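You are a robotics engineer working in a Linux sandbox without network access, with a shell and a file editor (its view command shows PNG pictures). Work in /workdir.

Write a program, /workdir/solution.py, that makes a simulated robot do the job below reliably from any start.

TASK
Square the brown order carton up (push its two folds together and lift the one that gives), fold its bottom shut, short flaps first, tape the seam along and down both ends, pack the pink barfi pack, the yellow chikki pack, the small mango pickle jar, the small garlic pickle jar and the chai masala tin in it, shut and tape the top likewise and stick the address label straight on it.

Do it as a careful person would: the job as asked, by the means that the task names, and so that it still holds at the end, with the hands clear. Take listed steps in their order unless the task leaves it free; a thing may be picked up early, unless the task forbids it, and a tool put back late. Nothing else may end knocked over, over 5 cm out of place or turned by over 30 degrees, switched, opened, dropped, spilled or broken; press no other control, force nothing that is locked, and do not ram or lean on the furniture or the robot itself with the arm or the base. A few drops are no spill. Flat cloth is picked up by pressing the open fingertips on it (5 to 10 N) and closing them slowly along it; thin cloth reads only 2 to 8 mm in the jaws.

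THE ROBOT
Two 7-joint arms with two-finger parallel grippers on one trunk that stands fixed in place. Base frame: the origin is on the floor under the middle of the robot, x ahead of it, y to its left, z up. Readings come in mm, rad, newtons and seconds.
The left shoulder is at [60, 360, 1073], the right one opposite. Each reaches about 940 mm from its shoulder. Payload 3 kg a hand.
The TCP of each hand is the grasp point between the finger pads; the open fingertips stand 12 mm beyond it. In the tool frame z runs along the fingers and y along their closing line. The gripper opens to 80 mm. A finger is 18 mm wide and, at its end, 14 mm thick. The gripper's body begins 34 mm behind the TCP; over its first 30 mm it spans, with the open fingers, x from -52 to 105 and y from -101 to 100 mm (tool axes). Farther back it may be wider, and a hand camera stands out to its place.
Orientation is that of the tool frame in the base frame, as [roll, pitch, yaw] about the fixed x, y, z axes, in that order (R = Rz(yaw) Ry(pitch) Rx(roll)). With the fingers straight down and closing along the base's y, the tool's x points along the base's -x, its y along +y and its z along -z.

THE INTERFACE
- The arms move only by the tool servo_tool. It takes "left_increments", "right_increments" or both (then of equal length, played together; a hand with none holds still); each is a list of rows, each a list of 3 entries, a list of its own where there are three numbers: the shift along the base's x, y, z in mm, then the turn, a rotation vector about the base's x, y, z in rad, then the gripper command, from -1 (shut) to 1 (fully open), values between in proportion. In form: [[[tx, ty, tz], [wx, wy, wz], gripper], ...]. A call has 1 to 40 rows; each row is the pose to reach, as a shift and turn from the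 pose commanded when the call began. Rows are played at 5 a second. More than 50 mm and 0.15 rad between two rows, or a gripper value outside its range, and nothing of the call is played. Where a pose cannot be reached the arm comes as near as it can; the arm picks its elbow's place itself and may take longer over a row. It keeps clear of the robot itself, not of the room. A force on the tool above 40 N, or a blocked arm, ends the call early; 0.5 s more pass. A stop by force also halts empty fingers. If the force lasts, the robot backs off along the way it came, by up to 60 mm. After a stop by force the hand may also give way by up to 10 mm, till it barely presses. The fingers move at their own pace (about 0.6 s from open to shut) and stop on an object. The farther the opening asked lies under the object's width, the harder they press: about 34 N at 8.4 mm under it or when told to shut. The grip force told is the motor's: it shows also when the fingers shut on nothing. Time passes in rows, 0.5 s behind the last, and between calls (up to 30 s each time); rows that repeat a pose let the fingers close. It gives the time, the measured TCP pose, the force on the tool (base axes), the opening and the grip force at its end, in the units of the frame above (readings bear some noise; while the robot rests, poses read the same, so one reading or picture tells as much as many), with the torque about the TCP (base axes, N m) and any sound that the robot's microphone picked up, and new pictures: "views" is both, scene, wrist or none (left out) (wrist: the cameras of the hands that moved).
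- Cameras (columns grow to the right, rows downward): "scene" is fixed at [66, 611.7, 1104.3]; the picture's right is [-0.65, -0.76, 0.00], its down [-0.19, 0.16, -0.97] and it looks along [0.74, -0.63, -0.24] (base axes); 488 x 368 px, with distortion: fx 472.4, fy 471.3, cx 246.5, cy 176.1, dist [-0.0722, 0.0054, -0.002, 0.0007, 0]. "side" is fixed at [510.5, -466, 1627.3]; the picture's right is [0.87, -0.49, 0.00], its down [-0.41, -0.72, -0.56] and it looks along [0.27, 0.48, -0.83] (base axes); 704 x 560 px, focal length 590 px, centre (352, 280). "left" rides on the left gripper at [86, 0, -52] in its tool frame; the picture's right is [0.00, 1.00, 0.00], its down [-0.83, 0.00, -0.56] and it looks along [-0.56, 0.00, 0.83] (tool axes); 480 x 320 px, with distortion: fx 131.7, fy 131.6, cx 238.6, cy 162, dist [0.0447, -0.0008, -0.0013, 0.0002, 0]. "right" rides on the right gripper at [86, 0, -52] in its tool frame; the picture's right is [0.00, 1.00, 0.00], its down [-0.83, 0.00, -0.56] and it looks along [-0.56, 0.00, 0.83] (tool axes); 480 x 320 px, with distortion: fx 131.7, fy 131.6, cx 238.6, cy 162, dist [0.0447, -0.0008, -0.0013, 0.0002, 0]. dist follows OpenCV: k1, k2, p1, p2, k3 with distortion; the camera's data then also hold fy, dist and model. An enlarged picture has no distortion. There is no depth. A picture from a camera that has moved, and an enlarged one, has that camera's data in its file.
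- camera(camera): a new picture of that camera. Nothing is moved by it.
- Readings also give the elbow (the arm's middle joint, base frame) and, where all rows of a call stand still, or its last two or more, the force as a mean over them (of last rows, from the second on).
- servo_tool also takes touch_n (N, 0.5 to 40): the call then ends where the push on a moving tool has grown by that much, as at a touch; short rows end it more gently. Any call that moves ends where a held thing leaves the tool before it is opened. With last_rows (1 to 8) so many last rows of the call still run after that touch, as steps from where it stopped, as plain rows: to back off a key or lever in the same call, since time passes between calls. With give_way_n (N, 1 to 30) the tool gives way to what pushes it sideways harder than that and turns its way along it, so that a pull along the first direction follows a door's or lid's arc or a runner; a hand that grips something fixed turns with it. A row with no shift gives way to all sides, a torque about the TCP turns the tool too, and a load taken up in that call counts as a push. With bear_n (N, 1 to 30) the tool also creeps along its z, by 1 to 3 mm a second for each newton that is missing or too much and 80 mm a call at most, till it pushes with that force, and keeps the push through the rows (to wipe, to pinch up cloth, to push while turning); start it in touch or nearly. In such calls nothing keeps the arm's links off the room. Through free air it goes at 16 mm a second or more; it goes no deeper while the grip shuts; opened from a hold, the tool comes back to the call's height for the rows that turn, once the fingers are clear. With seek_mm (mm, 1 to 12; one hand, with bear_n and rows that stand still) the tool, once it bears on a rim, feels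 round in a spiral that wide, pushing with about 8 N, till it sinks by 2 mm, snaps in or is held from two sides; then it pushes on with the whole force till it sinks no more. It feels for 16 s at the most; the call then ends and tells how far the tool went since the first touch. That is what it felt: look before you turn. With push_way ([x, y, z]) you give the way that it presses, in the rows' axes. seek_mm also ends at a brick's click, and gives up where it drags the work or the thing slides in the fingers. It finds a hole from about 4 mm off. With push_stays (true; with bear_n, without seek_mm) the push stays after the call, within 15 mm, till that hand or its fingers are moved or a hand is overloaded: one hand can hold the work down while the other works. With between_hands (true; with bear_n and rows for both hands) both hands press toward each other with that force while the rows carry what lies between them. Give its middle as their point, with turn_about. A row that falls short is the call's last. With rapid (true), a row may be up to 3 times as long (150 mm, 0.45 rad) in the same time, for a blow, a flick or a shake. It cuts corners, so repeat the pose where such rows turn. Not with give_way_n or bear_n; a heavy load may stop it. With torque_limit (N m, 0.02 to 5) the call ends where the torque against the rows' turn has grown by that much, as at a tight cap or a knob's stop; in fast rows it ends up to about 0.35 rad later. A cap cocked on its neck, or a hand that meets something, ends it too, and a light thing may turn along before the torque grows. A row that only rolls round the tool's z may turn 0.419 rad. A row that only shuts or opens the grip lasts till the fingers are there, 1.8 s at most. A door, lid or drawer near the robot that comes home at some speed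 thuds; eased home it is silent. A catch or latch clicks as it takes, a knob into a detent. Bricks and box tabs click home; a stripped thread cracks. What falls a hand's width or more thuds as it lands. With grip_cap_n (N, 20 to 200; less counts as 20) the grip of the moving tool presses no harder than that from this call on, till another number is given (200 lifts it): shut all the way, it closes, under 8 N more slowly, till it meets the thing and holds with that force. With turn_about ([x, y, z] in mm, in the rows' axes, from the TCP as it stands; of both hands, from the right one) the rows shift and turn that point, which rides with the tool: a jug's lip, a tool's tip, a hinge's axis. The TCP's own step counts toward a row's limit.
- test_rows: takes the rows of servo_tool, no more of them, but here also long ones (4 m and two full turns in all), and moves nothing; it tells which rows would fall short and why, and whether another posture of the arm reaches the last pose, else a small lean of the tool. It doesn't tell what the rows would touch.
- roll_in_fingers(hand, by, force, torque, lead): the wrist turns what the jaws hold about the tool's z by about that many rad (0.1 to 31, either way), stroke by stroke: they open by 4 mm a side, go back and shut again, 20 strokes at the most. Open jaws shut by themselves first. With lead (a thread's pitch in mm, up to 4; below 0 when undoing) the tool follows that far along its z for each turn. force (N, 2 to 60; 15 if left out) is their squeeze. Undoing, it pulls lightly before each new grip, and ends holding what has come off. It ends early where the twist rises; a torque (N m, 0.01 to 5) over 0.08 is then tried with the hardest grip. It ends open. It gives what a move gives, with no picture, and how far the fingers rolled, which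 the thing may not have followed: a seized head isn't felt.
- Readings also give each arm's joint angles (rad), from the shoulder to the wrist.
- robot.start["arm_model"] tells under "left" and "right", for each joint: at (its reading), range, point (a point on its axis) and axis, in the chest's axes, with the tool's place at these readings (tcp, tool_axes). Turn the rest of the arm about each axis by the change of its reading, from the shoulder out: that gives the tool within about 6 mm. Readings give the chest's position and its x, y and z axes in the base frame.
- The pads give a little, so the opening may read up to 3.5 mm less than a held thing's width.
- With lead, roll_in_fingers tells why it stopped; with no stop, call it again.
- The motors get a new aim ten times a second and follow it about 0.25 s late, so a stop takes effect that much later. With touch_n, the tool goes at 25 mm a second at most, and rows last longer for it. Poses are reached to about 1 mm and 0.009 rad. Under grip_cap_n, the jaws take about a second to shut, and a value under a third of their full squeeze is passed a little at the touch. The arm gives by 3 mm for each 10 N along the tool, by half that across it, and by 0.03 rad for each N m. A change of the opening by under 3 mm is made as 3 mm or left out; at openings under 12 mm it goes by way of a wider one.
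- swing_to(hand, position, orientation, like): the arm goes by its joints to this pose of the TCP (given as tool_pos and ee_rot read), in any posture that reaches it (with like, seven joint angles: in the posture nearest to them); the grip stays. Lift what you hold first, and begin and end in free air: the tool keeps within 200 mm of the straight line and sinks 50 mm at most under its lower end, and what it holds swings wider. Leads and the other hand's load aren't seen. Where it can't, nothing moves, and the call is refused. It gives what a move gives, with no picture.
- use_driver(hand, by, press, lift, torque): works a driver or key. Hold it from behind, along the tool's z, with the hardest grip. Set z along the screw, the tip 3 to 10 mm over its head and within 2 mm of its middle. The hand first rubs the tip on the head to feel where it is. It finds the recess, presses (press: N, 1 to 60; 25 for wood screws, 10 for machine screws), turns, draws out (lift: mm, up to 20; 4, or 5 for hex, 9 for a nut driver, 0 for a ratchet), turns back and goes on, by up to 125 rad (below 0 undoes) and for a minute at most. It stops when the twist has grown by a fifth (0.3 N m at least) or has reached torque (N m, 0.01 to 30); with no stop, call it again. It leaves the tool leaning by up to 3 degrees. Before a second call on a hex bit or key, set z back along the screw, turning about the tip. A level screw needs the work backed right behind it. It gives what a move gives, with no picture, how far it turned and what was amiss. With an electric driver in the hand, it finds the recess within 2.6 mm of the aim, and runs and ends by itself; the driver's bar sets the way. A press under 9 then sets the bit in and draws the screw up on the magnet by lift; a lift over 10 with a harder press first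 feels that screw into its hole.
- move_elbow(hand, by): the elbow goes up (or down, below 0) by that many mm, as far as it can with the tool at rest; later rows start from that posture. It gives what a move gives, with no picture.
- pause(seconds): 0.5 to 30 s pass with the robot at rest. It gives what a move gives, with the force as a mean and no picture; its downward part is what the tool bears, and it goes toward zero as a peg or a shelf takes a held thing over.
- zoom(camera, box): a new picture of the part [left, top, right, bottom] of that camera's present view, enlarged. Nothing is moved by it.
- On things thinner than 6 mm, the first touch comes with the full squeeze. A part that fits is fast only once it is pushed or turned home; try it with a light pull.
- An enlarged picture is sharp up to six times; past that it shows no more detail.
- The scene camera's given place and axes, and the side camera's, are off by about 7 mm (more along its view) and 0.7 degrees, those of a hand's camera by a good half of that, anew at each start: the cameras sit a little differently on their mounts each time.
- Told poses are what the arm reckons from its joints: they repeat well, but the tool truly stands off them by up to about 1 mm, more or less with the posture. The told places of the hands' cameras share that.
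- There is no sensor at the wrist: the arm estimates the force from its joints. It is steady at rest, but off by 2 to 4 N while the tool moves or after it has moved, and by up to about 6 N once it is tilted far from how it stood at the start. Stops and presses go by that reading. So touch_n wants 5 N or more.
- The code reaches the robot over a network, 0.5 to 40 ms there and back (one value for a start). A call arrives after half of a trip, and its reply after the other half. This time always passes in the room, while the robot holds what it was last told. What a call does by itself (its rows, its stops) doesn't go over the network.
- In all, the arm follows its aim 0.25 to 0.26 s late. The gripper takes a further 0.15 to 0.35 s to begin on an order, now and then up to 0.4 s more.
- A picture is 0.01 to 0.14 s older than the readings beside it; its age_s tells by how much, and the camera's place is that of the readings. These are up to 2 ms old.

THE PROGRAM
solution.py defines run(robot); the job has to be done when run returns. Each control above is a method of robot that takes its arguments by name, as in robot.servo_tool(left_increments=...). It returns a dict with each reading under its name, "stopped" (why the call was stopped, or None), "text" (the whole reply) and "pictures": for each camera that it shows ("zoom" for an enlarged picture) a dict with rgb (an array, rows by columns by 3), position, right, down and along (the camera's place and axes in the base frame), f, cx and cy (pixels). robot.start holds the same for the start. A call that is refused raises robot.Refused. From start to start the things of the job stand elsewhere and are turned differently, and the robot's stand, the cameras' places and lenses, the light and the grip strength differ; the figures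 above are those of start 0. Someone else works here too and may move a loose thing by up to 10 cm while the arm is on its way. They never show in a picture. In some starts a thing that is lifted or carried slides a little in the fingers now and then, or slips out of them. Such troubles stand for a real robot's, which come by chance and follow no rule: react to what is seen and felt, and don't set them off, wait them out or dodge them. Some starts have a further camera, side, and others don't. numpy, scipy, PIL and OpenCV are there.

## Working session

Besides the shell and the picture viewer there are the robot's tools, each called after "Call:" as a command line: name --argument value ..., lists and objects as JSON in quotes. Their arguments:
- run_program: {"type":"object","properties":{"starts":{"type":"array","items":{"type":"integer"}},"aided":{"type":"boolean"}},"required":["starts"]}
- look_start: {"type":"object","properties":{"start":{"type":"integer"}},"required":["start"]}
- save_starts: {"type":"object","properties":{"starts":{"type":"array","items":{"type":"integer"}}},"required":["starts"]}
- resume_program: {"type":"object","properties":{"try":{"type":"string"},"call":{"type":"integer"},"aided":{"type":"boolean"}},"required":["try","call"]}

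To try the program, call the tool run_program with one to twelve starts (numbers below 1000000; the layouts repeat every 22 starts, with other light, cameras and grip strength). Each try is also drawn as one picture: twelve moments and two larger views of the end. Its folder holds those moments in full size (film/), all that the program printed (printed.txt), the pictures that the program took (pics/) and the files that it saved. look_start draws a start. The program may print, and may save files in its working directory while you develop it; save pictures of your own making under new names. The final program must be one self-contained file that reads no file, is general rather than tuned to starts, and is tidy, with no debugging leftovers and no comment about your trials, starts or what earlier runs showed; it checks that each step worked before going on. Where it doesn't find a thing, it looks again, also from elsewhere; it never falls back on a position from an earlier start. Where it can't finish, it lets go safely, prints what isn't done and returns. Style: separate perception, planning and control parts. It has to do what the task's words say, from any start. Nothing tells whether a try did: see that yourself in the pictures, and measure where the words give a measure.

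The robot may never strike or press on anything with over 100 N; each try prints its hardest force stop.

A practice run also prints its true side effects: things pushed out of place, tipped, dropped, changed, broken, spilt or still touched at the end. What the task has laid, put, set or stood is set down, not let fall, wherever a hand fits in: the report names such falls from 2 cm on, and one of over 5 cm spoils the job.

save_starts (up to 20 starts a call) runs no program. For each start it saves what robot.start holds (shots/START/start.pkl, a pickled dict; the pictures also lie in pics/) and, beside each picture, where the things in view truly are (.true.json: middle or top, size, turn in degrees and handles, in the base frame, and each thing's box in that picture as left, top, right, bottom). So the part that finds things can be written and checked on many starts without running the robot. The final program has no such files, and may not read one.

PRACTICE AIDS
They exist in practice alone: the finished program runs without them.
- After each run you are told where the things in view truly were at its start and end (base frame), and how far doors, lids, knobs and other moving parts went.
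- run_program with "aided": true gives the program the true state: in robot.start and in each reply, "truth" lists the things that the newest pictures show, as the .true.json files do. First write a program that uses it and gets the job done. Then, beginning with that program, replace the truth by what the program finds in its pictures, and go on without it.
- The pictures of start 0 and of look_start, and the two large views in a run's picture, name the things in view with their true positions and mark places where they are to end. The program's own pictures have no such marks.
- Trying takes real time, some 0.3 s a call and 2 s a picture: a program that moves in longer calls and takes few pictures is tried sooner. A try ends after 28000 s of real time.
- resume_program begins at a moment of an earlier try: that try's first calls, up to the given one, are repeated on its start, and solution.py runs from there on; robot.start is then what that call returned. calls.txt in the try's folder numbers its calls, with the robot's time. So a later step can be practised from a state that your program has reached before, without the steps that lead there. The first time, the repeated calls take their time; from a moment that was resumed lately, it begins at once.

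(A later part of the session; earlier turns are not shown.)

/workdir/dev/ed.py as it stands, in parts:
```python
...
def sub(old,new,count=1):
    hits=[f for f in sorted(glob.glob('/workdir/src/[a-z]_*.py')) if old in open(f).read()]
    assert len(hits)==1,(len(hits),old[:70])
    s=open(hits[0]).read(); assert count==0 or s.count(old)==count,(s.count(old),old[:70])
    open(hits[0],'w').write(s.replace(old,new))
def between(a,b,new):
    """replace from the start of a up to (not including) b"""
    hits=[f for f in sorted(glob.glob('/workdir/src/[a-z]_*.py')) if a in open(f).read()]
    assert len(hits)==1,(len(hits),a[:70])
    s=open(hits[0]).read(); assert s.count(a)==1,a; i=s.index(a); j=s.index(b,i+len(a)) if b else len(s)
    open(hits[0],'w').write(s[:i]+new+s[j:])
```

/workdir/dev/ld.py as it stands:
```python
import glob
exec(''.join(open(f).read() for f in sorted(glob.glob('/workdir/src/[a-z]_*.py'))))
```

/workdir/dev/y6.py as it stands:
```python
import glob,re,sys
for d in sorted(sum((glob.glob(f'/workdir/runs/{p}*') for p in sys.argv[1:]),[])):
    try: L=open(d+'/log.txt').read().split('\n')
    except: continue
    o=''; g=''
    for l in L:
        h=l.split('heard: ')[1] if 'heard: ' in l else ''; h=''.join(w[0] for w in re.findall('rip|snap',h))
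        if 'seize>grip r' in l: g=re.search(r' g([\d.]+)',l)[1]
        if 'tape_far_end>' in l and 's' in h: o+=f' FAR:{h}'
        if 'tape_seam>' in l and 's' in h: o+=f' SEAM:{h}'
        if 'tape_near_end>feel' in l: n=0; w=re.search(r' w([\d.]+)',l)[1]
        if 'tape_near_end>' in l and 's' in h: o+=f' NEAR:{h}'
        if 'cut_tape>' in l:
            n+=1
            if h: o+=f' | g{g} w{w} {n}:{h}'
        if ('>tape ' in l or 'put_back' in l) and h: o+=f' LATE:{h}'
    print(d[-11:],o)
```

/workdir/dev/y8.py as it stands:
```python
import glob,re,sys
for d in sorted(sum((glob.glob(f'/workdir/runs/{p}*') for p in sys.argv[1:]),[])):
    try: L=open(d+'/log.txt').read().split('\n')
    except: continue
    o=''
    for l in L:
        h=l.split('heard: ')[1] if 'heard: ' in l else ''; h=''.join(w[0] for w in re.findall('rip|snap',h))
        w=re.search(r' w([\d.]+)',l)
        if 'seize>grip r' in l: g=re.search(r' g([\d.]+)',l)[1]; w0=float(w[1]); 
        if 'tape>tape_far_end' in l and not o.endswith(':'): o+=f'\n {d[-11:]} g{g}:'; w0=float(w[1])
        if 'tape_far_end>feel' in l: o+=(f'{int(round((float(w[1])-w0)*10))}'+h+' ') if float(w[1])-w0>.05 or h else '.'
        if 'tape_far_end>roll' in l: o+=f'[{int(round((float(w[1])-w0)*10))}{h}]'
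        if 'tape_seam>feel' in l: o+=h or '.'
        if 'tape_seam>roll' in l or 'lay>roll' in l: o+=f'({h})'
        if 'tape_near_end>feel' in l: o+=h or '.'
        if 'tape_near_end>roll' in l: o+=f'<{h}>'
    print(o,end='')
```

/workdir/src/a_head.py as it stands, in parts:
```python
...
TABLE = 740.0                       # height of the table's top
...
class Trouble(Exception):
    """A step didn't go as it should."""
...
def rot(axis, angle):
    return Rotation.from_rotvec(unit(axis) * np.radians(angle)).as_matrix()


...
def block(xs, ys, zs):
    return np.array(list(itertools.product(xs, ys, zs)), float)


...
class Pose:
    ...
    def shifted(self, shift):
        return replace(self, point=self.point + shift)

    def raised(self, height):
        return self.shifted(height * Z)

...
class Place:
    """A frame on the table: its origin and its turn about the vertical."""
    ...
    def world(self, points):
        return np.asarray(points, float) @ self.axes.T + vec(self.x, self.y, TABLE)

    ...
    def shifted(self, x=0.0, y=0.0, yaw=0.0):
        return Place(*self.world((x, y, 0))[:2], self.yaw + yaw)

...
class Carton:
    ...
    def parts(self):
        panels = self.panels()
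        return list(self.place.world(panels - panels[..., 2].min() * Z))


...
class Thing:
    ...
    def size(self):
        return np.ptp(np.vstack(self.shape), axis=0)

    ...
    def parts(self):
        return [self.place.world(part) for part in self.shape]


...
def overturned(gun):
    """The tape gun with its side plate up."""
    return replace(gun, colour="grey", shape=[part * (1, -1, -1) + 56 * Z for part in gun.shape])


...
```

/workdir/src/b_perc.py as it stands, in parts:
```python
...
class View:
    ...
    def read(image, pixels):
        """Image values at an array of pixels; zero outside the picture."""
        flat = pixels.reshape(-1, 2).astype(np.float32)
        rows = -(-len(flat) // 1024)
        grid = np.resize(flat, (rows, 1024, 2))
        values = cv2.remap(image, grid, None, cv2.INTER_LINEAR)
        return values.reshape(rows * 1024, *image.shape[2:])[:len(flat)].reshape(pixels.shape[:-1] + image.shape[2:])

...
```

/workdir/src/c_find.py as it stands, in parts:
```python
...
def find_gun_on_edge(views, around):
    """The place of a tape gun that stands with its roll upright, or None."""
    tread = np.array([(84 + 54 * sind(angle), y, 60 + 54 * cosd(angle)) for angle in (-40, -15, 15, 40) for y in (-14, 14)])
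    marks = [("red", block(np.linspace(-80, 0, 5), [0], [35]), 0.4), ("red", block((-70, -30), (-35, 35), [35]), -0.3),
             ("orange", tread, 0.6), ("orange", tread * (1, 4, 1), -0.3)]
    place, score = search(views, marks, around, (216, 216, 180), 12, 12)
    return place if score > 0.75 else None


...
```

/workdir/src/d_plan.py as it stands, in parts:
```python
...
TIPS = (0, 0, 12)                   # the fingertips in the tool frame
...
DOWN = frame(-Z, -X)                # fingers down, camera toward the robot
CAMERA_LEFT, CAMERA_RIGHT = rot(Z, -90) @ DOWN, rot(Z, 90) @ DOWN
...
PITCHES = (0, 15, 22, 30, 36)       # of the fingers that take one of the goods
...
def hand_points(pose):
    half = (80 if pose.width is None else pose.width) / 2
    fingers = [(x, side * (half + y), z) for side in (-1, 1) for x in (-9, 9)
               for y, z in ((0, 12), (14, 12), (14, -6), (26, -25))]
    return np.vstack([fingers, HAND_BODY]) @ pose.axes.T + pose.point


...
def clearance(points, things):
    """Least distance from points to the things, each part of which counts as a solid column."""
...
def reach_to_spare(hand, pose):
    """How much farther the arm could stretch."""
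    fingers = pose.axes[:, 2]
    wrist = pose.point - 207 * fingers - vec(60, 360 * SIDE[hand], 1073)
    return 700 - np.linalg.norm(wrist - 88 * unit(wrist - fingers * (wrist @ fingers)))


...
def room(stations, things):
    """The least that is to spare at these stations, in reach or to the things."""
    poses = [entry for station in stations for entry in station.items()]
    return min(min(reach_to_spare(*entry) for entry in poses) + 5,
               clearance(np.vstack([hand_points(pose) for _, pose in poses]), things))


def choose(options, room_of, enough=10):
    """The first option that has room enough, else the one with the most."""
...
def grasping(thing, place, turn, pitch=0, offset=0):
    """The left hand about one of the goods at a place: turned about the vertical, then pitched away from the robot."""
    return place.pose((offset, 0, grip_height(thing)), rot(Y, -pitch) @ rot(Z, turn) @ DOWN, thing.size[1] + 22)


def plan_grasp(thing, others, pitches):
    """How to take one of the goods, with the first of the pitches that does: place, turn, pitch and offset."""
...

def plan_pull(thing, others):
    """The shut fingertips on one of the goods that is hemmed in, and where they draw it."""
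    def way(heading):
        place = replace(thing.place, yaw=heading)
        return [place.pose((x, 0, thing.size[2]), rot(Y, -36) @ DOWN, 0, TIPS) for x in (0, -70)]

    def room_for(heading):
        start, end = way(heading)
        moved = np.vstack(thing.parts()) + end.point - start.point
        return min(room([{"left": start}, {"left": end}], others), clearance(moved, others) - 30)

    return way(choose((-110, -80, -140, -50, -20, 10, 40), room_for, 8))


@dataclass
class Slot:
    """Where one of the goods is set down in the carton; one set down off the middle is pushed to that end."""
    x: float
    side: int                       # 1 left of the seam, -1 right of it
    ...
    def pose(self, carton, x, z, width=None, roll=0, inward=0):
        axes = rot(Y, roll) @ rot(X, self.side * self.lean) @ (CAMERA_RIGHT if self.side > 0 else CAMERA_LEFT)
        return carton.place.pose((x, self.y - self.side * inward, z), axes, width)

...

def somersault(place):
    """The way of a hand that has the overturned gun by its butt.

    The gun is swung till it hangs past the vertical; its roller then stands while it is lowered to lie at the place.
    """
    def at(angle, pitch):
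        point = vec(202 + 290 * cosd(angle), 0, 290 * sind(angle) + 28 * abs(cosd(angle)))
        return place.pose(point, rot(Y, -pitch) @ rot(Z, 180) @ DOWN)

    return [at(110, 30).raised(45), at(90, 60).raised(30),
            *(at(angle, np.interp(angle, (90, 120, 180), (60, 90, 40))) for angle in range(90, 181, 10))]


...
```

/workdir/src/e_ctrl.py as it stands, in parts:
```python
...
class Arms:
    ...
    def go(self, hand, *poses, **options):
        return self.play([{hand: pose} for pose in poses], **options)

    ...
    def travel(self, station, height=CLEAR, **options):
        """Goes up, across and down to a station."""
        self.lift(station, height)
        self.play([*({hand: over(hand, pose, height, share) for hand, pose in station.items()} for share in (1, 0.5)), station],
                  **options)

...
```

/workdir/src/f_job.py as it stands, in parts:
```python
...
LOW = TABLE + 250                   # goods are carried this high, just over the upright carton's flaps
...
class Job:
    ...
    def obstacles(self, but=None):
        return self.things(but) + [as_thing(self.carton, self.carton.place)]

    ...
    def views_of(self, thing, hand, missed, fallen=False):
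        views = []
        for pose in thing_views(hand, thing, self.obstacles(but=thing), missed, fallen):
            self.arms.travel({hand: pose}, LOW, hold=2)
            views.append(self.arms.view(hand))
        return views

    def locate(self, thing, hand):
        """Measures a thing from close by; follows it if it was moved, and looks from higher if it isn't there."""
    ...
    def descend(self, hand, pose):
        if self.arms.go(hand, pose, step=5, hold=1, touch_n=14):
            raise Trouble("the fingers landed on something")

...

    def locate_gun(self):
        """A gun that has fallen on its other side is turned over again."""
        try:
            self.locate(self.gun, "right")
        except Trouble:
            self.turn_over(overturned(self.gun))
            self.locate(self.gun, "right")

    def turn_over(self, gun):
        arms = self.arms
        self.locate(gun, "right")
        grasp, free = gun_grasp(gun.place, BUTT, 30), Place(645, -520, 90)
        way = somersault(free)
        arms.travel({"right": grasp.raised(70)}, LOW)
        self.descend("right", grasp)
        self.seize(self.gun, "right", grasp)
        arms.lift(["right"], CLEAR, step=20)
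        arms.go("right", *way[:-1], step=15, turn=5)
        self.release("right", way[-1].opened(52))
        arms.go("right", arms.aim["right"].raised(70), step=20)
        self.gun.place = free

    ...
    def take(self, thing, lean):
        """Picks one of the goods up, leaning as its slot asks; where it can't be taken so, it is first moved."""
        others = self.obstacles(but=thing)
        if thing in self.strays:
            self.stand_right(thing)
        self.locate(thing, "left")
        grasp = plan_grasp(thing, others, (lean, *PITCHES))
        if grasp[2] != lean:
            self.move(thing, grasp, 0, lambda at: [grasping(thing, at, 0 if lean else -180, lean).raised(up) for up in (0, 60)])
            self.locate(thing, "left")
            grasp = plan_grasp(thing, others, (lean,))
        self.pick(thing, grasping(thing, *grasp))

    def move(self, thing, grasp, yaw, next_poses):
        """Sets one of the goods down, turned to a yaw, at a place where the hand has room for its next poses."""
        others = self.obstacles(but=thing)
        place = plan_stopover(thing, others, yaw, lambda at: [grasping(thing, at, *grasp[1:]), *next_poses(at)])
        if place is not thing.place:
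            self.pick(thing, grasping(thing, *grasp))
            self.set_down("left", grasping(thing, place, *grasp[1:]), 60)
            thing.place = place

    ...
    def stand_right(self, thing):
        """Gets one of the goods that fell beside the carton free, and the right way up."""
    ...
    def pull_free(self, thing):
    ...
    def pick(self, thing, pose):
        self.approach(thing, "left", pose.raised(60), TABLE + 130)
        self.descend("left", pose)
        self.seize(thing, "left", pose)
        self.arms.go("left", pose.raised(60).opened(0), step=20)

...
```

```bash
cd /workdir; cat src/e_ctrl.py; cat dev/harness.py; cat dev/build.py; cat dev/z1.py
```

```text
# ======================================================================= control

CLEAR = TABLE + 320                 # a hand this high passes over everything


def lean_and_yaw(hand, axes):
    """An orientation as the lean of the fingers (rad, about x and y) and a yaw within the wrist's range."""
    axis = np.cross(-Z, axes[:, 2])
    lean = axis * np.arctan2(np.linalg.norm(axis), -axes[2, 2]) / max(np.linalg.norm(axis), 1e-9)
    upright = Rotation.from_rotvec(-lean).as_matrix() @ axes @ DOWN.T
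    middle = -75 if hand == "left" else 35
    return np.r_[lean[:2], middle + wrap(np.degrees(np.arctan2(upright[1, 0], upright[0, 0])) - middle)]


def turning(hand, start, end):
    """The orientation at each share of a turn that the wrist can make, and the angle that it covers."""
    direct = turn_between(start, end)
    first, last = lean_and_yaw(hand, start), lean_and_yaw(hand, end)

    def at(share):
        if np.linalg.norm(direct) < 0.5:
            return Rotation.from_rotvec(share * direct).as_matrix() @ start
        values = first + share * (last - first)
        return Rotation.from_rotvec(values * (1, 1, 0)).as_matrix() @ rot(Z, values[2]) @ DOWN

    return at, 10 * np.degrees(max(np.linalg.norm(turn_between(at(k / 10), at(k / 10 + 0.1))) for k in range(10)))


class Arms:
    """Moves the hands through poses in the base frame, and takes their pictures."""

    def __init__(self, robot):
        self.robot, self.reply = robot, robot.start
        self.aim = {hand: self.pose(hand) for hand in HANDS}
        self.adrift = set()         # hands whose commanded pose is only roughly known
        self.cameras = {hand: Camera() for hand in HANDS}
        self.heard = ""

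    def pose(self, hand):
        return Pose(vec(*self.reply[hand + "_tool_pos"]),
                    Rotation.from_euler("xyz", self.reply[hand + "_ee_rot"]).as_matrix(), self.width(hand))

    def width(self, hand):
        return self.reply[hand + "_width"]

    def force(self, hand):
        return vec(*self.reply[hand + "_force"])

    def torque(self, hand):
        return vec(*self.reply[hand + "_wrist_torque"])

    def view(self, hand):
        return View(self.robot.camera(camera=hand)["pictures"][hand], self.cameras[hand])

    def wait(self, seconds):
        self.reply = self.robot.pause(seconds=seconds)

    def rows(self, stations, step, turn):
        """The stations with as many more between them as the steps ask for."""
        rows, last = [], self.aim
        for station in stations:
            turns = {hand: turning(hand, last[hand].axes, pose.axes) for hand, pose in station.items()}
            count = max(1, *(int(np.ceil(max(np.linalg.norm(pose.point - last[hand].point) / step, turns[hand][1] / turn) - 1e-6))
                             for hand, pose in station.items()))
            rows += [{hand: Pose(last[hand].point + share * (pose.point - last[hand].point), turns[hand][0](share),
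                                 last[hand].width if pose.width is None else pose.width)
                      for hand, pose in station.items()} for share in np.arange(1, count + 1) / count]
            last = rows[-1]
        return rows

    def play(self, stations, step=40, turn=8, hold=0, **options):
        """Goes through stations. Returns whether a touch that was asked for ended the move."""
        rows = self.rows(stations, step, turn)
        rows += rows[-1:] * hold
        for first in range(0, len(rows), 40):
            batch = rows[first:first + 40]
            increments = {hand + "_increments": [[(row[hand].point - self.aim[hand].point).tolist(),
                                                  turn_between(self.aim[hand].axes, row[hand].axes).tolist(),
                                                  float(np.clip(row[hand].width / 40 - 1, -1, 1))] for row in batch]
                          for hand in batch[0]}
            self.reply = self.robot.servo_tool(**increments, **options)
            self.aim.update(batch[-1])
            self.heard += "".join(line for line in self.reply["text"].splitlines() if line.startswith("heard"))
            stopped, short = self.reply["stopped"], "out of reach" in self.reply["text"]
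            missed = short and any(np.linalg.norm(self.pose(hand).point - self.aim[hand].point) > 8 for hand in batch[0])
            if stopped or missed or "bear_n" in options:
                self.adrift.update(batch[0])
                self.take_as_aim(batch[0])
            if stopped and "as was asked" in stopped:
                return True
            if stopped or missed:
                raise Trouble(stopped or "a pose is out of reach")
        return False

    def take_as_aim(self, hands):
        for hand in hands:
            self.aim[hand] = self.pose(hand).opened(self.aim[hand].width)

    def go(self, hand, *poses, **options):
        return self.play([{hand: pose} for pose in poses], **options)

    def grip(self, hand, width, **options):
        self.go(hand, self.aim[hand].opened(width), hold=4, **options)
        return self.width(hand)

    def lift(self, hands, height, step=40):
        """Raises hands into free air, where their commanded poses can be read off again."""
        lost = self.adrift & set(hands)
        if lost or any(self.aim[hand].point[2] < height - 1 for hand in hands):
            self.play([{hand: over(hand, self.aim[hand], height, share) for hand in hands} for share in (0.5, 1)],
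                      step, hold=2 * bool(lost))
        self.take_as_aim(lost)
        self.adrift -= lost

    def travel(self, station, height=CLEAR, **options):
        """Goes up, across and down to a station."""
        self.lift(station, height)
        self.play([*({hand: over(hand, pose, height, share) for hand, pose in station.items()} for share in (1, 0.5)), station],
                  **options)

    def rest(self, *hands):
        """Takes hands to their resting poses, and their arms back to the usual posture."""
        self.travel({hand: REST[hand] for hand in hands})
        for hand in hands:
            if np.abs(self.reply[hand + "_joint angles"] - POSTURE[hand]).max() > 0.35:
                self.unwind(hand)

    def unwind(self, hand):
        pose = REST[hand]
        self.reply = self.robot.swing_to(hand=hand, position=pose.point.tolist(), like=POSTURE[hand].tolist(),
                                         orientation=Rotation.from_matrix(pose.axes).as_euler("xyz").tolist())
        self.take_as_aim([hand])

    def bear(self, hand, force, *poses, **options):
        """Presses down with a force, through poses if any are given."""
        self.go(hand, self.aim[hand], hold=6, bear_n=force, push_way=[0, 0, -1], **options)
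        if poses:
            level = self.aim[hand].point[2]
            self.go(hand, *(pose.raised(level - pose.point[2]) for pose in poses),
                    step=8, turn=2, hold=1, bear_n=force, push_way=[0, 0, -1])

    def push_at(self, hand, point, normal):
        """The push along a normal on a point of the tool, from the force and the torque together."""
        lever = np.cross(self.aim[hand].axes @ point, normal) / 1000
        return (self.force(hand) @ normal + 75 * self.torque(hand) @ lever) / (1 + 75 * lever @ lever)


# ---- dev harness
import pickle, time as _time, traceback
np.set_printoptions(precision=1, suppress=True, linewidth=250)
_CLS={c.__name__:c for c in (Pose,Place,Carton,Thing,Camera,Slot)}
_CONST={'LYING':LYING,'STANDING':STANDING,'ON_END':ON_END}
def freeze(o,seen):
    for k,v in _CONST.items():
        if o is v: return ('@const',k)
    if type(o).__name__ in _CLS:
        if isinstance(o,Thing):
            if id(o) in seen: return ('@ref',id(o))
            seen.add(id(o))
        return ('@obj',type(o).__name__,id(o),{k:freeze(v,seen) for k,v in o.__dict__.items()})
    if isinstance(o,(list,tuple,set)): return ('@'+type(o).__name__,[freeze(v,seen) for v in o])
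    if isinstance(o,dict): return {k:freeze(v,seen) for k,v in o.items()}
    return o
def thaw(o,seen):
    if isinstance(o,dict): return {k:thaw(v,seen) for k,v in o.items()}
    if isinstance(o,tuple):
        if o[0]=='@const': return _CONST[o[1]]
        if o[0]=='@ref': return seen[o[1]]
        if o[0]=='@obj':
            x=object.__new__(_CLS[o[1]]); seen[o[2]]=x; x.__dict__.update(thaw(o[3],seen)); return x
        return {'@list':list,'@set':set,'@tuple':tuple}[o[0]](thaw(v,seen) for v in o[1])
    return o
def LOG(*a):
    with open('log.txt','a') as f: print(*a,file=f)
def DUMP(name,o):
    with open(name,'ab') as f: pickle.dump(o,f)
class Spy:
    def __init__(s,r): s.r=r; s.n=0; s.start=r.start; s.t=0; s.T={}; s.Refused=r.Refused
    def __getattr__(s,k):
        def call(**kw):
            r=getattr(s.r,k)(**kw); s.n+=1; s.t=r.get('time_s',s.t)
            if k in('camera','zoom'):
                T=r.get('truth') or []; T=T['things'] if isinstance(T,dict) else T
                for p in r['pictures'].values(): p['call']=s.n; p['T']={t['name']:t for t in T}; s.T.update(p['T'])
                return r
            st=[f.name for f in traceback.extract_stack() if f.name not in('call','play','go','<module>','run','attempt','wrapped')][-3:]
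            o=f"#{s.n} t{s.t:.0f} {'>'.join(st[-2:])}"
            for h in HANDS:
                if h+'_increments' in kw or k!='servo_tool':
                    o+=f" {h[0]}{np.array(r[h+'_tool_pos'])} F{np.array(r[h+'_force'])} w{r[h+'_width']}"+(f" g{r[h+'_grasp_force']}" if 'grip' in st else '')
                    if h=='right' and 15<r['right_width']<36 and r['right_grasp_force']>10: o+=f" M{r['right_wrist_torque']}"
            ex=[l for l in r['text'].split('\n') if not l.startswith(('time_s','left_','right_','chest','stops so far')) and 'joints allow' not in l]
            LOG(o,' '.join(ex)[:260]); DUMP('q.pk',(s.n,st,r['left_joint angles'],r['right_joint angles']))
            return r
        return call
_View=View.__init__
def _vi(s,picture,camera): _View(s,picture,camera); s.call=picture.get('call'); s.T=picture.get('T',{})
View.__init__=_vi
def tcarton(T):
    o=[]
    for n,t in T.items():
        n=n.replace('brown order carton','C')
        if n=='C': o.append(f"C{t['centre']}y{t['yaw']}t{t['tilt']}")
        elif n=='C inside': o.append(f"in{t['top']}y{t['yaw']}")
        elif 'now' in t and abs(t['now'])>1.5: o.append(f"{''.join(w[0] if i!=1 else w[:2] for i,w in enumerate(n[2:].split()))}={t['now']:.0f}")
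    return ' '.join(o)
def fmt(o):
    if isinstance(o,Place): return f"({o.x:.1f},{o.y:.1f},{o.yaw:.1f})"
    if isinstance(o,Carton): return f"{fmt(o.place)} skew{o.skew:.1f} {np.asarray(o.upper)}"
    if isinstance(o,Thing): return o.name+(f' {o.size.round()}{fmt(o.place)}' if o.name!='tape gun' and o.place else '')
    if isinstance(o,Pose): return str(o.point.round())
    if isinstance(o,(tuple,list)): return '['+' '.join(map(fmt,o))+']'
    return str(o)
def watch(name):
    f=globals()[name]
    def wrapped(*a,**k):
        t0=_time.process_time(); VS=a[0] if isinstance(a[0],list) else [a[0]]; cams=[(v.call,v.camera.mount.copy(),v.camera.cast) for v in VS] if name[:4] in('find','cali') else None
        before=freeze(list(a[1:]),set()); r=f(*a,**k); dt=_time.process_time()-t0
        if cams:
            T={}
            for v in VS: T.update(v.T)
            DUMP('seen.pk',(name,cams,before,freeze(r,set()),T)); tr=''
            if name in('find_carton','calibrate','find_carton_among'): tr=tcarton(T)
            elif isinstance(a[1],Thing): tr=' '.join(f"{t.get('centre')}y{t.get('yaw')}t{t.get('tilt')}" for n,t in T.items() if a[1].name in n)
            LOG(f"  {name} {fmt(a[1]) if isinstance(a[1],Thing) else ''} -> {fmt(r)} | {tr} | pics {[c[0] for c in cams][-4:]} {dt:.1f}s")
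        else: LOG(f"  {name} -> {fmt(r)} {dt:.1f}s")
        return r
    globals()[name]=wrapped
for _n in [n for n in list(globals()) if n.startswith(('plan_','find_')) and n!='find_edges']+['calibrate']: watch(_n)
class Stop(BaseException): pass
_run=run; _Job=Job
def run(robot):
    spy=Spy(robot)
    class J(_Job):
        def __init__(s,r):
            _Job.__init__(s,r); s.first=0
            if RESUME:
                spy.n,s.first,d,a=pickle.loads(RESUME); seen={}; s.__dict__.update(thaw(d,seen)); s.arms.__dict__.update(thaw(a,seen))
        def mark(s,i):
            seen=set(); DUMP('state.pk',(spy.n,i,freeze({k:v for k,v in s.__dict__.items() if k not in('arms','first')},seen),freeze({k:v for k,v in s.arms.__dict__.items() if k not in('robot','reply')},seen)))
        def steps(s):
            if 'experiment' in globals():
                s.arms.aim={h:s.arms.pose(h) for h in HANDS}; s.index=s.first; experiment(s); raise Stop()
            def wrap_(i,name,f):
                def g():
                    if i>=UNTIL: raise Stop()
                    s.index=i; s.mark(i); LOG(f'== {i} {name} #{spy.n} t{spy.t:.0f}')
                    try: f()
                    except Trouble as t:
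                        LOG('!!',t)
                        if HALT: print('TROUBLE',name,spy.n,t); raise Stop()
                        raise
                    if i in (7,21): zoom_at(s.arms,s.carton.place.world((-90,0,s.carton.top-40)),55)
                return g
            return [(n,wrap_(i,n,f)) for i,(n,f) in enumerate(_Job.steps(s))][s.first:]
    made=[]
    globals()['Job']=lambda r:(made.append(J(r)),made[0])[1]
    try: _run(spy)
    except Stop:
        if getattr(made[0],'index',0)==UNTIL-1: made[0].mark(UNTIL)
    LOG(f'== end #{spy.n} t{spy.t:.0f}')
def zoom_at(a,p,size=60,cam='scene'):
    v=View(a.robot.camera(camera=cam)['pictures'][cam],Camera()); u=v.project(p)
    a.robot.zoom(camera=cam,box=[int(u[0]-size),int(u[1]-size),int(u[0]+size),int(u[1]+size)])
# build.py [final | until=N halt=0/1 resume=RUN:CALL]
import sys,glob,pickle
src=''.join(open(f).read() for f in sorted(glob.glob('/workdir/src/[a-z]_*.py')))
if 'final' not in sys.argv:
    o=dict(a.split('=') for a in sys.argv[1:]); st=None
    if 'resume' in o:
        r,n=o['resume'].split(':'); d=glob.glob(f'/workdir/runs/{r}*')[0]; f=open(d+'/state.pk','rb')
        while True:
            try: x=pickle.load(f)
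            except EOFError: break
            if x[0]==int(n) or 'exp' in o and x[0]<int(n): st=x
        print(d,st[:2]); st=pickle.dumps((int(n),)+st[1:])
    src+=f"\nRESUME={st!r}\nUNTIL={o.get('until',99)}\nHALT={o.get('halt',1)}\n"+open('/workdir/dev/harness.py').read()
    if 'exp' in o: src+=open('/workdir/dev/'+o['exp']+'.py').read()
open('/workdir/solution.py','w').write(src); compile(src,'solution.py','exec')
from pv import *
_s=search
def search(*a):
    r=_s(*a); SC.append(r); return r
SC=[]
import pv; pv.search=search
for d in ['116_start61','111_start47','088_start18','089_start18','111_start52']:
    n=0
    for name,views,a,r,T in seen('/workdir/runs/'+d,['find_thing']):
        if a[0].name=='tape gun' and len(views)==2:
            n+=1
            if n>9: break
            t=time.time(); p=find_gun_on_edge(views,a[1]); print(d,[v.call for v in views],a[0].colour,fmt(r),'edge',fmt(SC[-1][0]),round(SC[-1][1],2),round(time.time()-t,1))
```

```bash
cd /workdir; ls runs/116_start61 | head; ls runs/116_start61/film; grep -n "^== \|^!!" runs/116_start61/log.txt | head -30; grep -n "tape gun" runs/116_start61/log.txt | cut -c1-220 | head -20; cat dev/mont.py
```

```text
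calls.txt
film
film.png
log.txt
pics
printed.txt
q.pk
seen.pk
solution.py
state.pk
00_0s.png
01_31s.png
02_68s.png
03_121s.png
04_189s.png
05_248s.png
06_350s.png
07_436s.png
08_601s.png
09_747s.png
10_977s.png
11_1054s.png
1:== 0 find the things #0 t0
16:== 1 square the carton up #15 t21
44:== 2 stand it on its top #44 t114
55:== 3 fold the bottom's short flaps #54 t142
76:== 4 turn it to the work place #76 t228
88:== 5 fold the bottom's long flaps #87 t248
112:== 6 tape the bottom #112 t314
173:!! stopped in row 16 (right hand): the held thing left the tool; the commanded pose is now the measured one
187:== 6 tape the bottom #183 t466
190:== 7 put the tape gun back #186 t469
225:!! the tape gun isn't to be seen
235:== 7 put the tape gun back #238 t553
270:!! the tape gun isn't to be seen
280:== 7 put the tape gun back #290 t637
315:!! the tape gun isn't to be seen
325:== 7 put the tape gun back #342 t721
360:!! the tape gun isn't to be seen
370:== 7 put the tape gun back #394 t805
405:!! the tape gun isn't to be seen
415:== 7 put the tape gun back #446 t888
450:!! the tape gun isn't to be seen
460:== 7 put the tape gun back #498 t972
495:!! the tape gun isn't to be seen
501:== end #547 t1054
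13:  find_thing tape gun -> (704.4,-538.3,8.7) |  | pics [11, 12, 14, 15] 0.3s
122:  find_thing tape gun -> (704.9,-538.4,8.9) |  | pics [120, 123] 0.1s
127:  find_thing tape gun -> (704.7,-538.9,8.8) |  | pics [126] 0.0s
190:== 7 put the tape gun back #186 t469
194:  find_thing tape gun -> None |  | pics [188, 191] 0.1s
198:  find_thing tape gun -> None |  | pics [194, 196] 0.1s
201:  find_thing tape gun -> None |  | pics [198, 200] 0.2s
204:  find_thing tape gun -> None |  | pics [202, 204] 0.4s
207:  find_thing tape gun -> None |  | pics [206, 208] 0.5s
211:  find_thing tape gun -> None |  | pics [210, 213] 0.0s
215:  find_thing tape gun -> None |  | pics [216, 218] 0.1s
218:  find_thing tape gun -> None |  | pics [220, 222] 0.2s
221:  find_thing tape gun -> None |  | pics [224, 226] 0.3s
224:  find_thing tape gun -> None |  | pics [228, 230] 0.6s
225:!! the tape gun isn't to be seen
235:== 7 put the tape gun back #238 t553
239:  find_thing tape gun -> None |  | pics [240, 243] 0.0s
243:  find_thing tape gun -> None |  | pics [246, 248] 0.1s
246:  find_thing tape gun -> None |  | pics [250, 252] 0.2s
249:  find_thing tape gun -> None |  | pics [254, 256] 0.3s
import sys,glob,cv2,numpy as np
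# usage: mont.py run cols width pattern/indices
run=sorted(glob.glob('/workdir/runs/*'))[-1] if sys.argv[1]=='-' else glob.glob(f'/workdir/runs/{sys.argv[1]}*')[0]
cols=int(sys.argv[2]); W=int(sys.argv[3])
fs=sorted(f for f in glob.glob(run+'/pics/*.png') if not f.split('/')[-1].startswith('000'))
if len(sys.argv)>4:
    a=sys.argv[4]
    if a.startswith('film'): 
        fs=sorted(glob.glob(run+'/film/*.*g')); 
        if len(sys.argv)>5: fs=[fs[int(i)] for i in sys.argv[5].split(',')]
    elif ':' in a: fs=eval(f'fs[{a}]')
    elif a[0].isalpha(): fs=[f for f in fs if a in f.split('/')[-1]]
    else: fs=[fs[int(i)] for i in a.split(',')]
ims=[]
for f in fs:
    im=cv2.imread(f); im=cv2.resize(im,(W,int(W*im.shape[0]/im.shape[1])),interpolation=cv2.INTER_AREA if W<im.shape[1] else cv2.INTER_CUBIC)
    cv2.putText(im,f.split('/')[-1][:-4],(3,14),0,.5,(0,255,255),1); ims.append(im)
rows=[]
for i in range(0,len(ims),cols):
    r=ims[i:i+cols]; H=max(x.shape[0] for x in r)
    r=[np.pad(x,((0,H-x.shape[0]),(0,0),(0,0))) for x in r]+[np.zeros((H,W,3),np.uint8)]*(cols-len(r))
    rows.append(np.hstack(r))
cv2.imwrite('/tmp/a.png',np.vstack(rows)); print(run,len(fs))
```

```bash
cd /workdir; grep -n "^== 1[0-4]\|^!!" runs/116_start40/log.txt | head -30; grep -n "chikki" runs/116_start40/log.txt | cut -c1-220 | head -12; cd dev; python3 y6.py 116 | cut -c1-200; python3 y8.py 116 | cut -c1-200
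```

```text
215:== 10 pack the goods #214 t537
246:== 11 pack the goods #244 t593
277:== 12 pack the goods #274 t657
309:== 13 pack the goods #305 t721
325:!! the chikki pack has been moved
337:== 13 pack the goods #328 t757
341:!! there is no room for the hands
353:== 13 pack the goods #341 t780
357:!! there is no room for the hands
369:== 13 pack the goods #354 t804
373:!! there is no room for the hands
385:== 13 pack the goods #367 t827
389:!! there is no room for the hands
401:== 13 pack the goods #380 t850
405:!! there is no room for the hands
417:== 13 pack the goods #393 t874
421:!! there is no room for the hands
11:  find_thing chikki pack -> (885.9,264.5,29.5) |  | pics [11, 12, 14, 15] 0.7s
15:  plan_packing -> [[chai masala tin [54. 54. 42.](734.9,230.1,0.0) Slot(x=-17, side=-1, lean=0)] [mango pickle jar [54. 54. 43.](636.4,245.0,0.0) Slot(x=-17, side=1, lean=0)] [barfi pack [100.  55.  36.](761.7,328.2,-
314:  find_thing chikki pack [90. 50. 30.](885.9,264.5,29.5) -> (884.7,263.2,29.1) |  | pics [310] 0.0s
318:  find_thing chikki pack [90. 50. 30.](884.7,263.2,29.1) -> None |  | pics [312] 0.0s
321:  find_thing chikki pack [90. 50. 30.](884.7,263.2,29.1) -> (951.5,329.6,28.6) |  | pics [315] 0.0s
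324:  find_thing chikki pack [90. 50. 30.](951.5,329.6,28.6) -> (951.9,330.0,27.8) |  | pics [318] 0.0s
325:!! the chikki pack has been moved
340:  find_thing chikki pack [90. 50. 30.](951.9,330.0,27.8) -> (951.7,329.7,27.8) |  | pics [331] 0.0s
356:  find_thing chikki pack [90. 50. 30.](951.7,329.7,27.8) -> (951.7,329.7,27.9) |  | pics [344] 0.0s
372:  find_thing chikki pack [90. 50. 30.](951.7,329.7,27.9) -> (951.8,329.6,27.8) |  | pics [357] 0.0s
388:  find_thing chikki pack [90. 50. 30.](951.8,329.6,27.8) -> (951.7,329.8,27.9) |  | pics [370] 0.0s
404:  find_thing chikki pack [90. 50. 30.](951.7,329.8,27.9) -> (951.7,329.8,27.7) |  | pics [383] 0.0s
116_start40  | g21.2 w22.1 3:s
116_start56  | g40.0 w21.8 4:s | g39.4 w21.8 1:r | g39.4 w21.8 4:s
116_start57  | g38.7 w21.8 4:s | g38.4 w21.8 1:r | g38.4 w21.8 4:s
116_start58  | g31.8 w21.8 3:s | g31.2 w21.8 1:r | g31.2 w21.8 4:s
116_start59  | g26.6 w22.0 3:s | g26.4 w22.0 4:s
116_start60  | g36.2 w21.8 4:s | g36.1 w21.8 4:s
116_start61  | g34.0 w22.0 4:s
116_start62  | g20.7 w22.0 3:s | g21.0 w22.0 3:s

 116_start40 g21.2:...0r .2 4 7 [9](r)[0].r.(rr)(rrr)(rr)<>..r(r)<>
 116_start56 g40.0:.....0r .[2](r)[0]...r..(rr)(rrr)(rr)<>..r.(r)<>
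 116_start56 g39.4:.....0r .[2](r)[0]...r..(rr)(rrr)(rr)<>..r(r)<>
 116_start57 g38.7:....0r .[3](r)[0]...r.(rr)(rrr)(rr)<>...r(r)<>
 116_start57 g38.4:....0r .[3](r)[0]....r.(rr)(rrr)(rr)<>...r(r)<>
 116_start58 g31.8:....0r 3 5 8 [10](r)[0]..r..(rr)(rrr)(rr)<>...r(r)<>
 116_start58 g31.2:.....0r 3 [3](r)[0]...r.(rr)(rrr)(rr)<>..(rr)<>
 116_start59 g26.6:....0r .[0](r)[0]...r..(rr)(rrr)(rr)<>....(rr)<>
 116_start59 g26.4:.....0r .[4](r)[0]...r.(rr)(rrr)(rr)<>..r(r)<>
 116_start60 g36.2:....0r 2 [3](r)[0]..r.(rr)(rrr)(rr)<>...(rr)<>
 116_start60 g36.1:....0r 2 [3](r)[0]...r.(rr)(rrr)(rr)<>.r..(r)<>
 116_start61 g34.0:....0r ..[3](r)[0]..r.(rr)(rrr)(rr)<>...r(r)<>
 116_start62 g20.7:....0r 4 6 [8](r)[0].r..(rr)(rrr)(rr)<>...r(r)<>
 116_start62 g21.0:....0r 4 6 [6](r)[0]...r..(rr)(rrr)(rr)<>...r(r)<>
```

```bash
cd /workdir; sed -n 165,190p runs/116_start61/log.txt | cut -c1-240; cd dev; python3 mont.py 116_start61 2 700 0:0 2>/dev/null; ls ../runs/116_start61/pics | grep -n png | sed -n 1,70p | tr '\n' ' '
```

```text
#164 t427 cut_tape>roll r[ 459.3   17.3 1020.6] F[-3.2  3.3 -7.1] w22.3 M[0.76, 1.06, 0.05] 
#165 t428 cut_tape>roll r[ 463.9   15.9 1023.9] F[-3.6  4.3 -7.4] w22.3 M[0.86, 0.78, -0.1] heard: snap
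#166 t431 tape_near_end>roll r[ 390.6   41.7 1017.8] F[-0.2  3.1 -7.8] w22.3 M[0.72, 0.27, 0.05] 
#167 t434 tape>release_seam l[ 786.1  178.5 1024.1] F[-1.3 -0.1  1.7] w80.0 
#168 t436 release_seam>lift l[ 786.1  178.6 1024.3] F[-1.4 -0.1  1.6] w80.0 
#169 t439 g>tape r[ 494.5    3.8 1180.3] F[ 1.4  2.8 -6.8] w22.3 M[0.46, 0.34, 0.12] 
#170 t443 tape>put_back r[ 649.1 -400.5 1100.5] F[-0.7 -0.8 -6.1] w22.0 M[-0.21, 0.46, 0.05] 
#171 t446 put_back>set_down r[ 730.  -535.1  853.9] F[-0.9 -0.3 -2.4] w0.0 heard: thud stopped in row 16 (right hand): the held thing left the tool; the commanded pose is now the measured one
!! stopped in row 16 (right hand): the held thing left the tool; the commanded pose is now the measured one
#172 t448 let_go>wait l[ 786.   178.4 1024.3] F[-0.8  0.   0.7] w80.0 r[ 729.9 -535.2  856.1] F[-1.5  0.2 -0.7] w0.0 
#173 t449 let_go>grip l[ 786.1  178.4 1024.3] F[-0.7  0.1  0.7] w80.0 g0.1 
#174 t450 _run_code>let_go l[ 788.4  184.3 1037.9] F[-1.4  0.2  0.6] w80.0 
#175 t452 let_go>grip r[ 729.9 -535.1  856.1] F[-1.7  0.3 -0.9] w9.9 g0.1 
#176 t453 _run_code>let_go r[ 729.9 -534.8  870.8] F[-1.   0.8 -0.8] w9.9 
#177 t454 let_go>lift l[ 778.1  183.9 1060. ] F[-2.2 -0.2  0.3] w80.0 
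#178 t457 rest>travel l[ 519.9  300.4 1079.9] F[-0.2 -0.8  1. ] w80.0 
#179 t461 let_go>lift r[ 730.2 -535.3 1059.9] F[-1.1  0.4 -1. ] w9.9 
#180 t464 rest>travel r[ 519.2 -379.7 1079.6] F[-1.5 -0.4 -1.6] w9.9 
#181 t466 look_afresh>travel l[ 635.5   67.  1111.4] F[-2.4  1.1  2.3] w80.0 r[ 686.8 -189.9 1111.3] F[-0.3  0.7 -2.5] w9.9 
  find_carton  -> (669.8,-62.5,-20.1) skew89.9 [90.  88.3 90.  87.2] |  | pics [182, 183] 0.5s
  find_carton  -> (669.8,-62.5,-20.1) skew89.9 [91.8 88.8 85.8 87.2] |  | pics [182, 183] 0.5s
  find_carton_among  -> (669.8,-62.5,-20.1) skew89.9 [90.  88.3 90.  87.2] |  | pics [182, 183] 0.9s
== 6 tape the bottom #183 t466
#184 t469 look>travel l[ 638.6   65.3 1115.2] F[0.  1.2 2.3] w80.0 r[ 689.9 -191.5 1115.4] F[-0.1  0.7 -2.6] w9.9 
  find_carton  -> (669.3,-62.5,-20.1) skew89.9 [90.  87.2 90.  86.9] |  | pics [185, 186] 0.5s
== 7 put the tape gun back #186 t469
2:000_left.png 4:000_right.png 6:000_scene.png 8:000_side.png 10:002_left.png 12:003_right.png 14:006_left.png 16:007_right.png 18:009_left.png 20:010_right.png 22:013_left.png 24:014_right.png 26:017_left.png 28:018_right.png 30:022_left.png 32:023_right.png 34:026_left.png 36:027_right.png 38:056_left.png 40:057_right.png 42:069_left.png 44:070_right.png 46:083_left.png 48:084_right.png 50:097_left.png 52:098_right.png 54:110_left.png 56:111_right.png 58:126_left.png 60:127_right.png 62:139_left.png 64:140_right.png 66:146_right.png 68:149_right.png 70:152_right.png 72:155_right.png 74:217_left.png 76:218_right.png 78:220_left.png 80:221_right.png 82:223_right.png 84:226_right.png 86:229_right.png 88:232_right.png 90:234_right.png 92:236_right.png 94:238_right.png 96:240_right.png 98:242_right.png 100:244_right.png 102:246_right.png 104:250_right.png 106:253_right.png 108:255_right.png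 110:257_right.png 112:259_right.png 114:261_right.png 116:263_right.png 118:265_right.png 120:268_right.png 122:275_left.png 124:276_right.png 126:278_right.png 128:281_right.png 130:284_right.png 132:287_right.png 134:289_right.png 136:291_right.png 138:293_right.png 140:295_right.png 
```

```bash
cd /workdir/dev; python3 mont.py 116_start61 2 640 37,38,39,40; grep -n -i "gun" ../runs/116_start61/printed.txt | head; grep -i "tape gun" ../runs/116_start61/log.txt | sed -n 2p; grep "label" ../runs/116_start61/log.txt | head -2
```

```text
/workdir/runs/116_start61 4
2:Trouble in trying to put the tape gun back: the tape gun isn't to be seen
3:Trouble in trying to put the tape gun back: the tape gun isn't to be seen
4:Trouble in trying to put the tape gun back: the tape gun isn't to be seen
5:Trouble in trying to put the tape gun back: the tape gun isn't to be seen
6:Trouble in trying to put the tape gun back: the tape gun isn't to be seen
7:Trouble in trying to put the tape gun back: the tape gun isn't to be seen
8:Trouble in trying to put the tape gun back: the tape gun isn't to be seen
9:Not done: put the tape gun back; tip it on its end; stand it upright; pack the goods; fold the top's short flaps; fold the top's long flaps; tape the top; stick the label on; smooth the label; bring the hands clear
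  find_thing tape gun -> (704.9,-538.4,8.9) |  | pics [120, 123] 0.1s
  find_thing address label -> (881.6,-272.1,-17.9) |  | pics [11, 12, 14, 15] 0.3s
```

View /tmp/a.png

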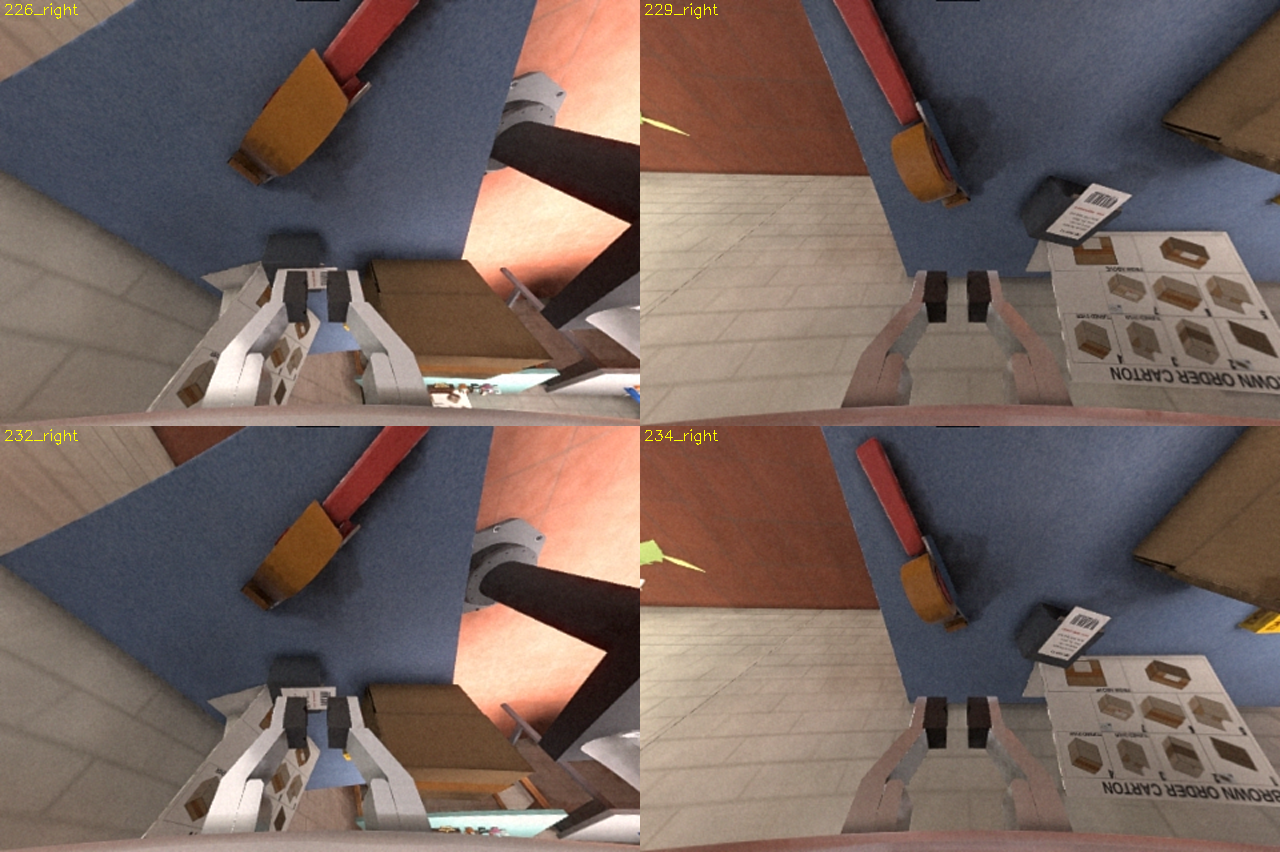

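```bash
cd /workdir/dev; cat > /tmp/r.py <<'E'
exec(open('/workdir/dev/ld.py').read())
for y in (200,330,450):
  for p,t in ((36,0),(45,-180),(55,-180),(65,-180)):
    x=800
    while True:
        po=Place(x,y,0).pose((0,0,30),rot(Y,-p)@rot(Z,t)@DOWN,0,TIPS)
        if reach_to_spare('left',po)<-5: break
        x+=2
    print(y,p,t,x,round(hand_points(po)[:,2].min()-TABLE))
E
python3 /tmp/r.py; cat ed.py
```

```text
200 36 0 928 22
200 45 -180 936 24
200 55 -180 936 20
200 65 -180 932 7
330 36 0 942 22
330 45 -180 950 24
330 55 -180 950 20
330 65 -180 940 7
450 36 0 938 22
450 45 -180 946 24
450 55 -180 946 20
450 65 -180 938 7
import glob
def sub(old,new,count=1):
    hits=[f for f in sorted(glob.glob('/workdir/src/[a-z]_*.py')) if old in open(f).read()]
    assert len(hits)==1,(len(hits),old[:70])
    s=open(hits[0]).read(); assert count==0 or s.count(old)==count,(s.count(old),old[:70])
    open(hits[0],'w').write(s.replace(old,new))
def between(a,b,new):
    """replace from the start of a up to (not including) b"""
    hits=[f for f in sorted(glob.glob('/workdir/src/[a-z]_*.py')) if a in open(f).read()]
    assert len(hits)==1,(len(hits),a[:70])
    s=open(hits[0]).read(); assert s.count(a)==1,a; i=s.index(a); j=s.index(b,i+len(a)) if b else len(s)
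    open(hits[0],'w').write(s[:i]+new+s[j:])
```

```bash
cd /workdir/dev; cat > /tmp/e.py <<'E'
import sys; sys.path.insert(0,'/workdir/dev')
from ed import *
sub("return place if score > 0.75 else None","return place if score > 0.85 else None")
between("def plan_pull(thing, others):","@dataclass\nclass Slot",'''def plan_pull(thing, others):
    """The shut fingertips on one of the goods that is hemmed in or too far off, and where they draw it."""
    def way(option):
        spot, axes, heading = option
        place = Place(*thing.place.world(spot)[:2], heading)
        return [place.pose((x, 0, thing.size[2]), axes, 0, TIPS) for x in (0, -70)]

    def room_for(option):
        start, end = way(option)
        moved = np.vstack(thing.parts()) + end.point - start.point
        return min(room([{"left": start}, {"left": end}], others), clearance(moved, others) - 30)

    spots = block((0, -1, 1), (0, -1, 1), [0]) * (thing.size / 2 - 14)
    leans = rot(Y, -36) @ DOWN, rot(Y, -50) @ rot(Z, -180) @ DOWN
    return way(choose(itertools.product(spots, leans, (-110, -80, -140, -50, -20, 10, 40)), room_for, 8))


''')
sub('''def somersault(place):''','''def toppling(place):
    """The way of the shut fingers that push the gun, which stands on edge, over onto its side plate."""
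    return [place.pose((84, y, 95), CAMERA_RIGHT, 0, TIPS) for y in (-55, 45)]


def somersault(place):''')
between("    def locate_gun(self):","    def turn_over(",'''    def locate_gun(self):
        """A gun that has fallen on its edge or its other side is laid right again."""
        try:
            self.locate(self.gun, "right")
        except Trouble:
            place = find_gun_on_edge(self.views_of(self.gun, "right", 2), self.gun.place)
            if place:
                self.topple(place)
            else:
                self.turn_over(overturned(self.gun))
            self.locate(self.gun, "right")

    def topple(self, place):
        arms, (start, end) = self.arms, toppling(place)
        arms.travel({"right": start.raised(60)}, LOW)
        self.descend("right", start)
        arms.go("right", end, step=4, hold=2)
        arms.go("right", end.raised(60), step=20)
        self.gun.place = place.shifted(0, 60)

''')
between("        others = self.obstacles(but=thing)\n        if thing in self.strays:","    def move(self, thing",'''        if thing in self.strays:
            self.stand_right(thing)
        self.locate(thing, "left")
        grasp = self.grasp_or_pull(thing, (lean, *PITCHES))
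        if grasp is None:
            raise Trouble(f"the {thing.name} had to be drawn free")
        if grasp[2] != lean:
            self.move(thing, grasp, 0, lambda at: [grasping(thing, at, 0 if lean else -180, lean).raised(up) for up in (0, 60)])
            self.locate(thing, "left")
            grasp = plan_grasp(thing, self.obstacles(but=thing), (lean,))
        self.pick(thing, grasping(thing, *grasp))

''')
E
echo; sed -n '/def stand_right/,/def tumble/p' ../src/f_job.py
```

```text
    def stand_right(self, thing):
        """Gets one of the goods that fell beside the carton free, and the right way up."""
        x, y, _ = self.carton.place.local(thing.place.world(0 * Z))
        thing.place = replace(self.carton.place.shifted(x, max(y, 135)), yaw=thing.place.yaw)
        for _ in range(7):
            upright, others = self.make_out(thing), self.obstacles(but=thing)
            try:
                grasp = plan_grasp(thing, others, PITCHES)
            except Trouble:
                self.pull_free(thing)
                continue
            if upright:
                self.strays.remove(thing)
                return
            self.move(thing, grasp, 45, lambda place: tumbling(thing, place))
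            self.tumble(thing)
        raise Trouble(f"the {thing.name} can't be stood up")

    def pull_free(self, thing):
        arms, (start, end) = self.arms, plan_pull(thing, self.obstacles(but=thing))
        arms.travel({"left": start.raised(30)}, LOW)
        arms.go("left", start.raised(-6), step=3, hold=1, touch_n=8)
        drawn = arms.aim["left"].shifted(end.point - start.point)
        arms.go("left", drawn, step=6, hold=1)
        arms.go("left", drawn.raised(40), step=15)
        thing.place = Place(*(thing.place.xy + (end.point - start.point)[:2]), thing.place.yaw)

    def tumble(self, thing):
```

```bash
cd /workdir/dev; python3 - <<'E'
s=open('/tmp/e.py').read()
i=s.index('between("        others = self.obstacles(but=thing)\\n')
s=s[:i]+'''between("        others = self.obstacles(but=thing)\\n        if thing in self.strays:","    def move(self, thing",\'\'\'        if thing in self.strays:
            self.stand_right(thing)
        grasp = self.get_at(thing, (lean, *PITCHES))
        if grasp[2] != lean:
            self.move(thing, grasp, 0, lambda at: [grasping(thing, at, 0 if lean else -180, lean).raised(up) for up in (0, 60)])
            grasp = self.get_at(thing, (lean,))
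        self.pick(thing, grasping(thing, *grasp))

    def get_at(self, thing, pitches):
        """Measures one of the goods and returns how to take it; where there is no way, it is first drawn free."""
        for _ in range(3):
            self.locate(thing, "left")
            with contextlib.suppress(Trouble):
                return plan_grasp(thing, self.obstacles(but=thing), pitches)
            self.pull_free(thing)
        raise Trouble(f"the hand can't get at the {thing.name}")

\'\'\')
'''
exec(s)
E
python3 build.py resume=116_start40:328 until=15 halt=0; grep -n "^32[6-9]\|^ *32[6-9]" ../runs/116_start40/calls.txt | cut -c1-150
```

```text
/workdir/runs/116_start40 (328, 13)
326:326 757.2 s servo_tool
327:327 757.3 s camera
328:328 757.3 s camera
329:329 760.5 s servo_tool
```

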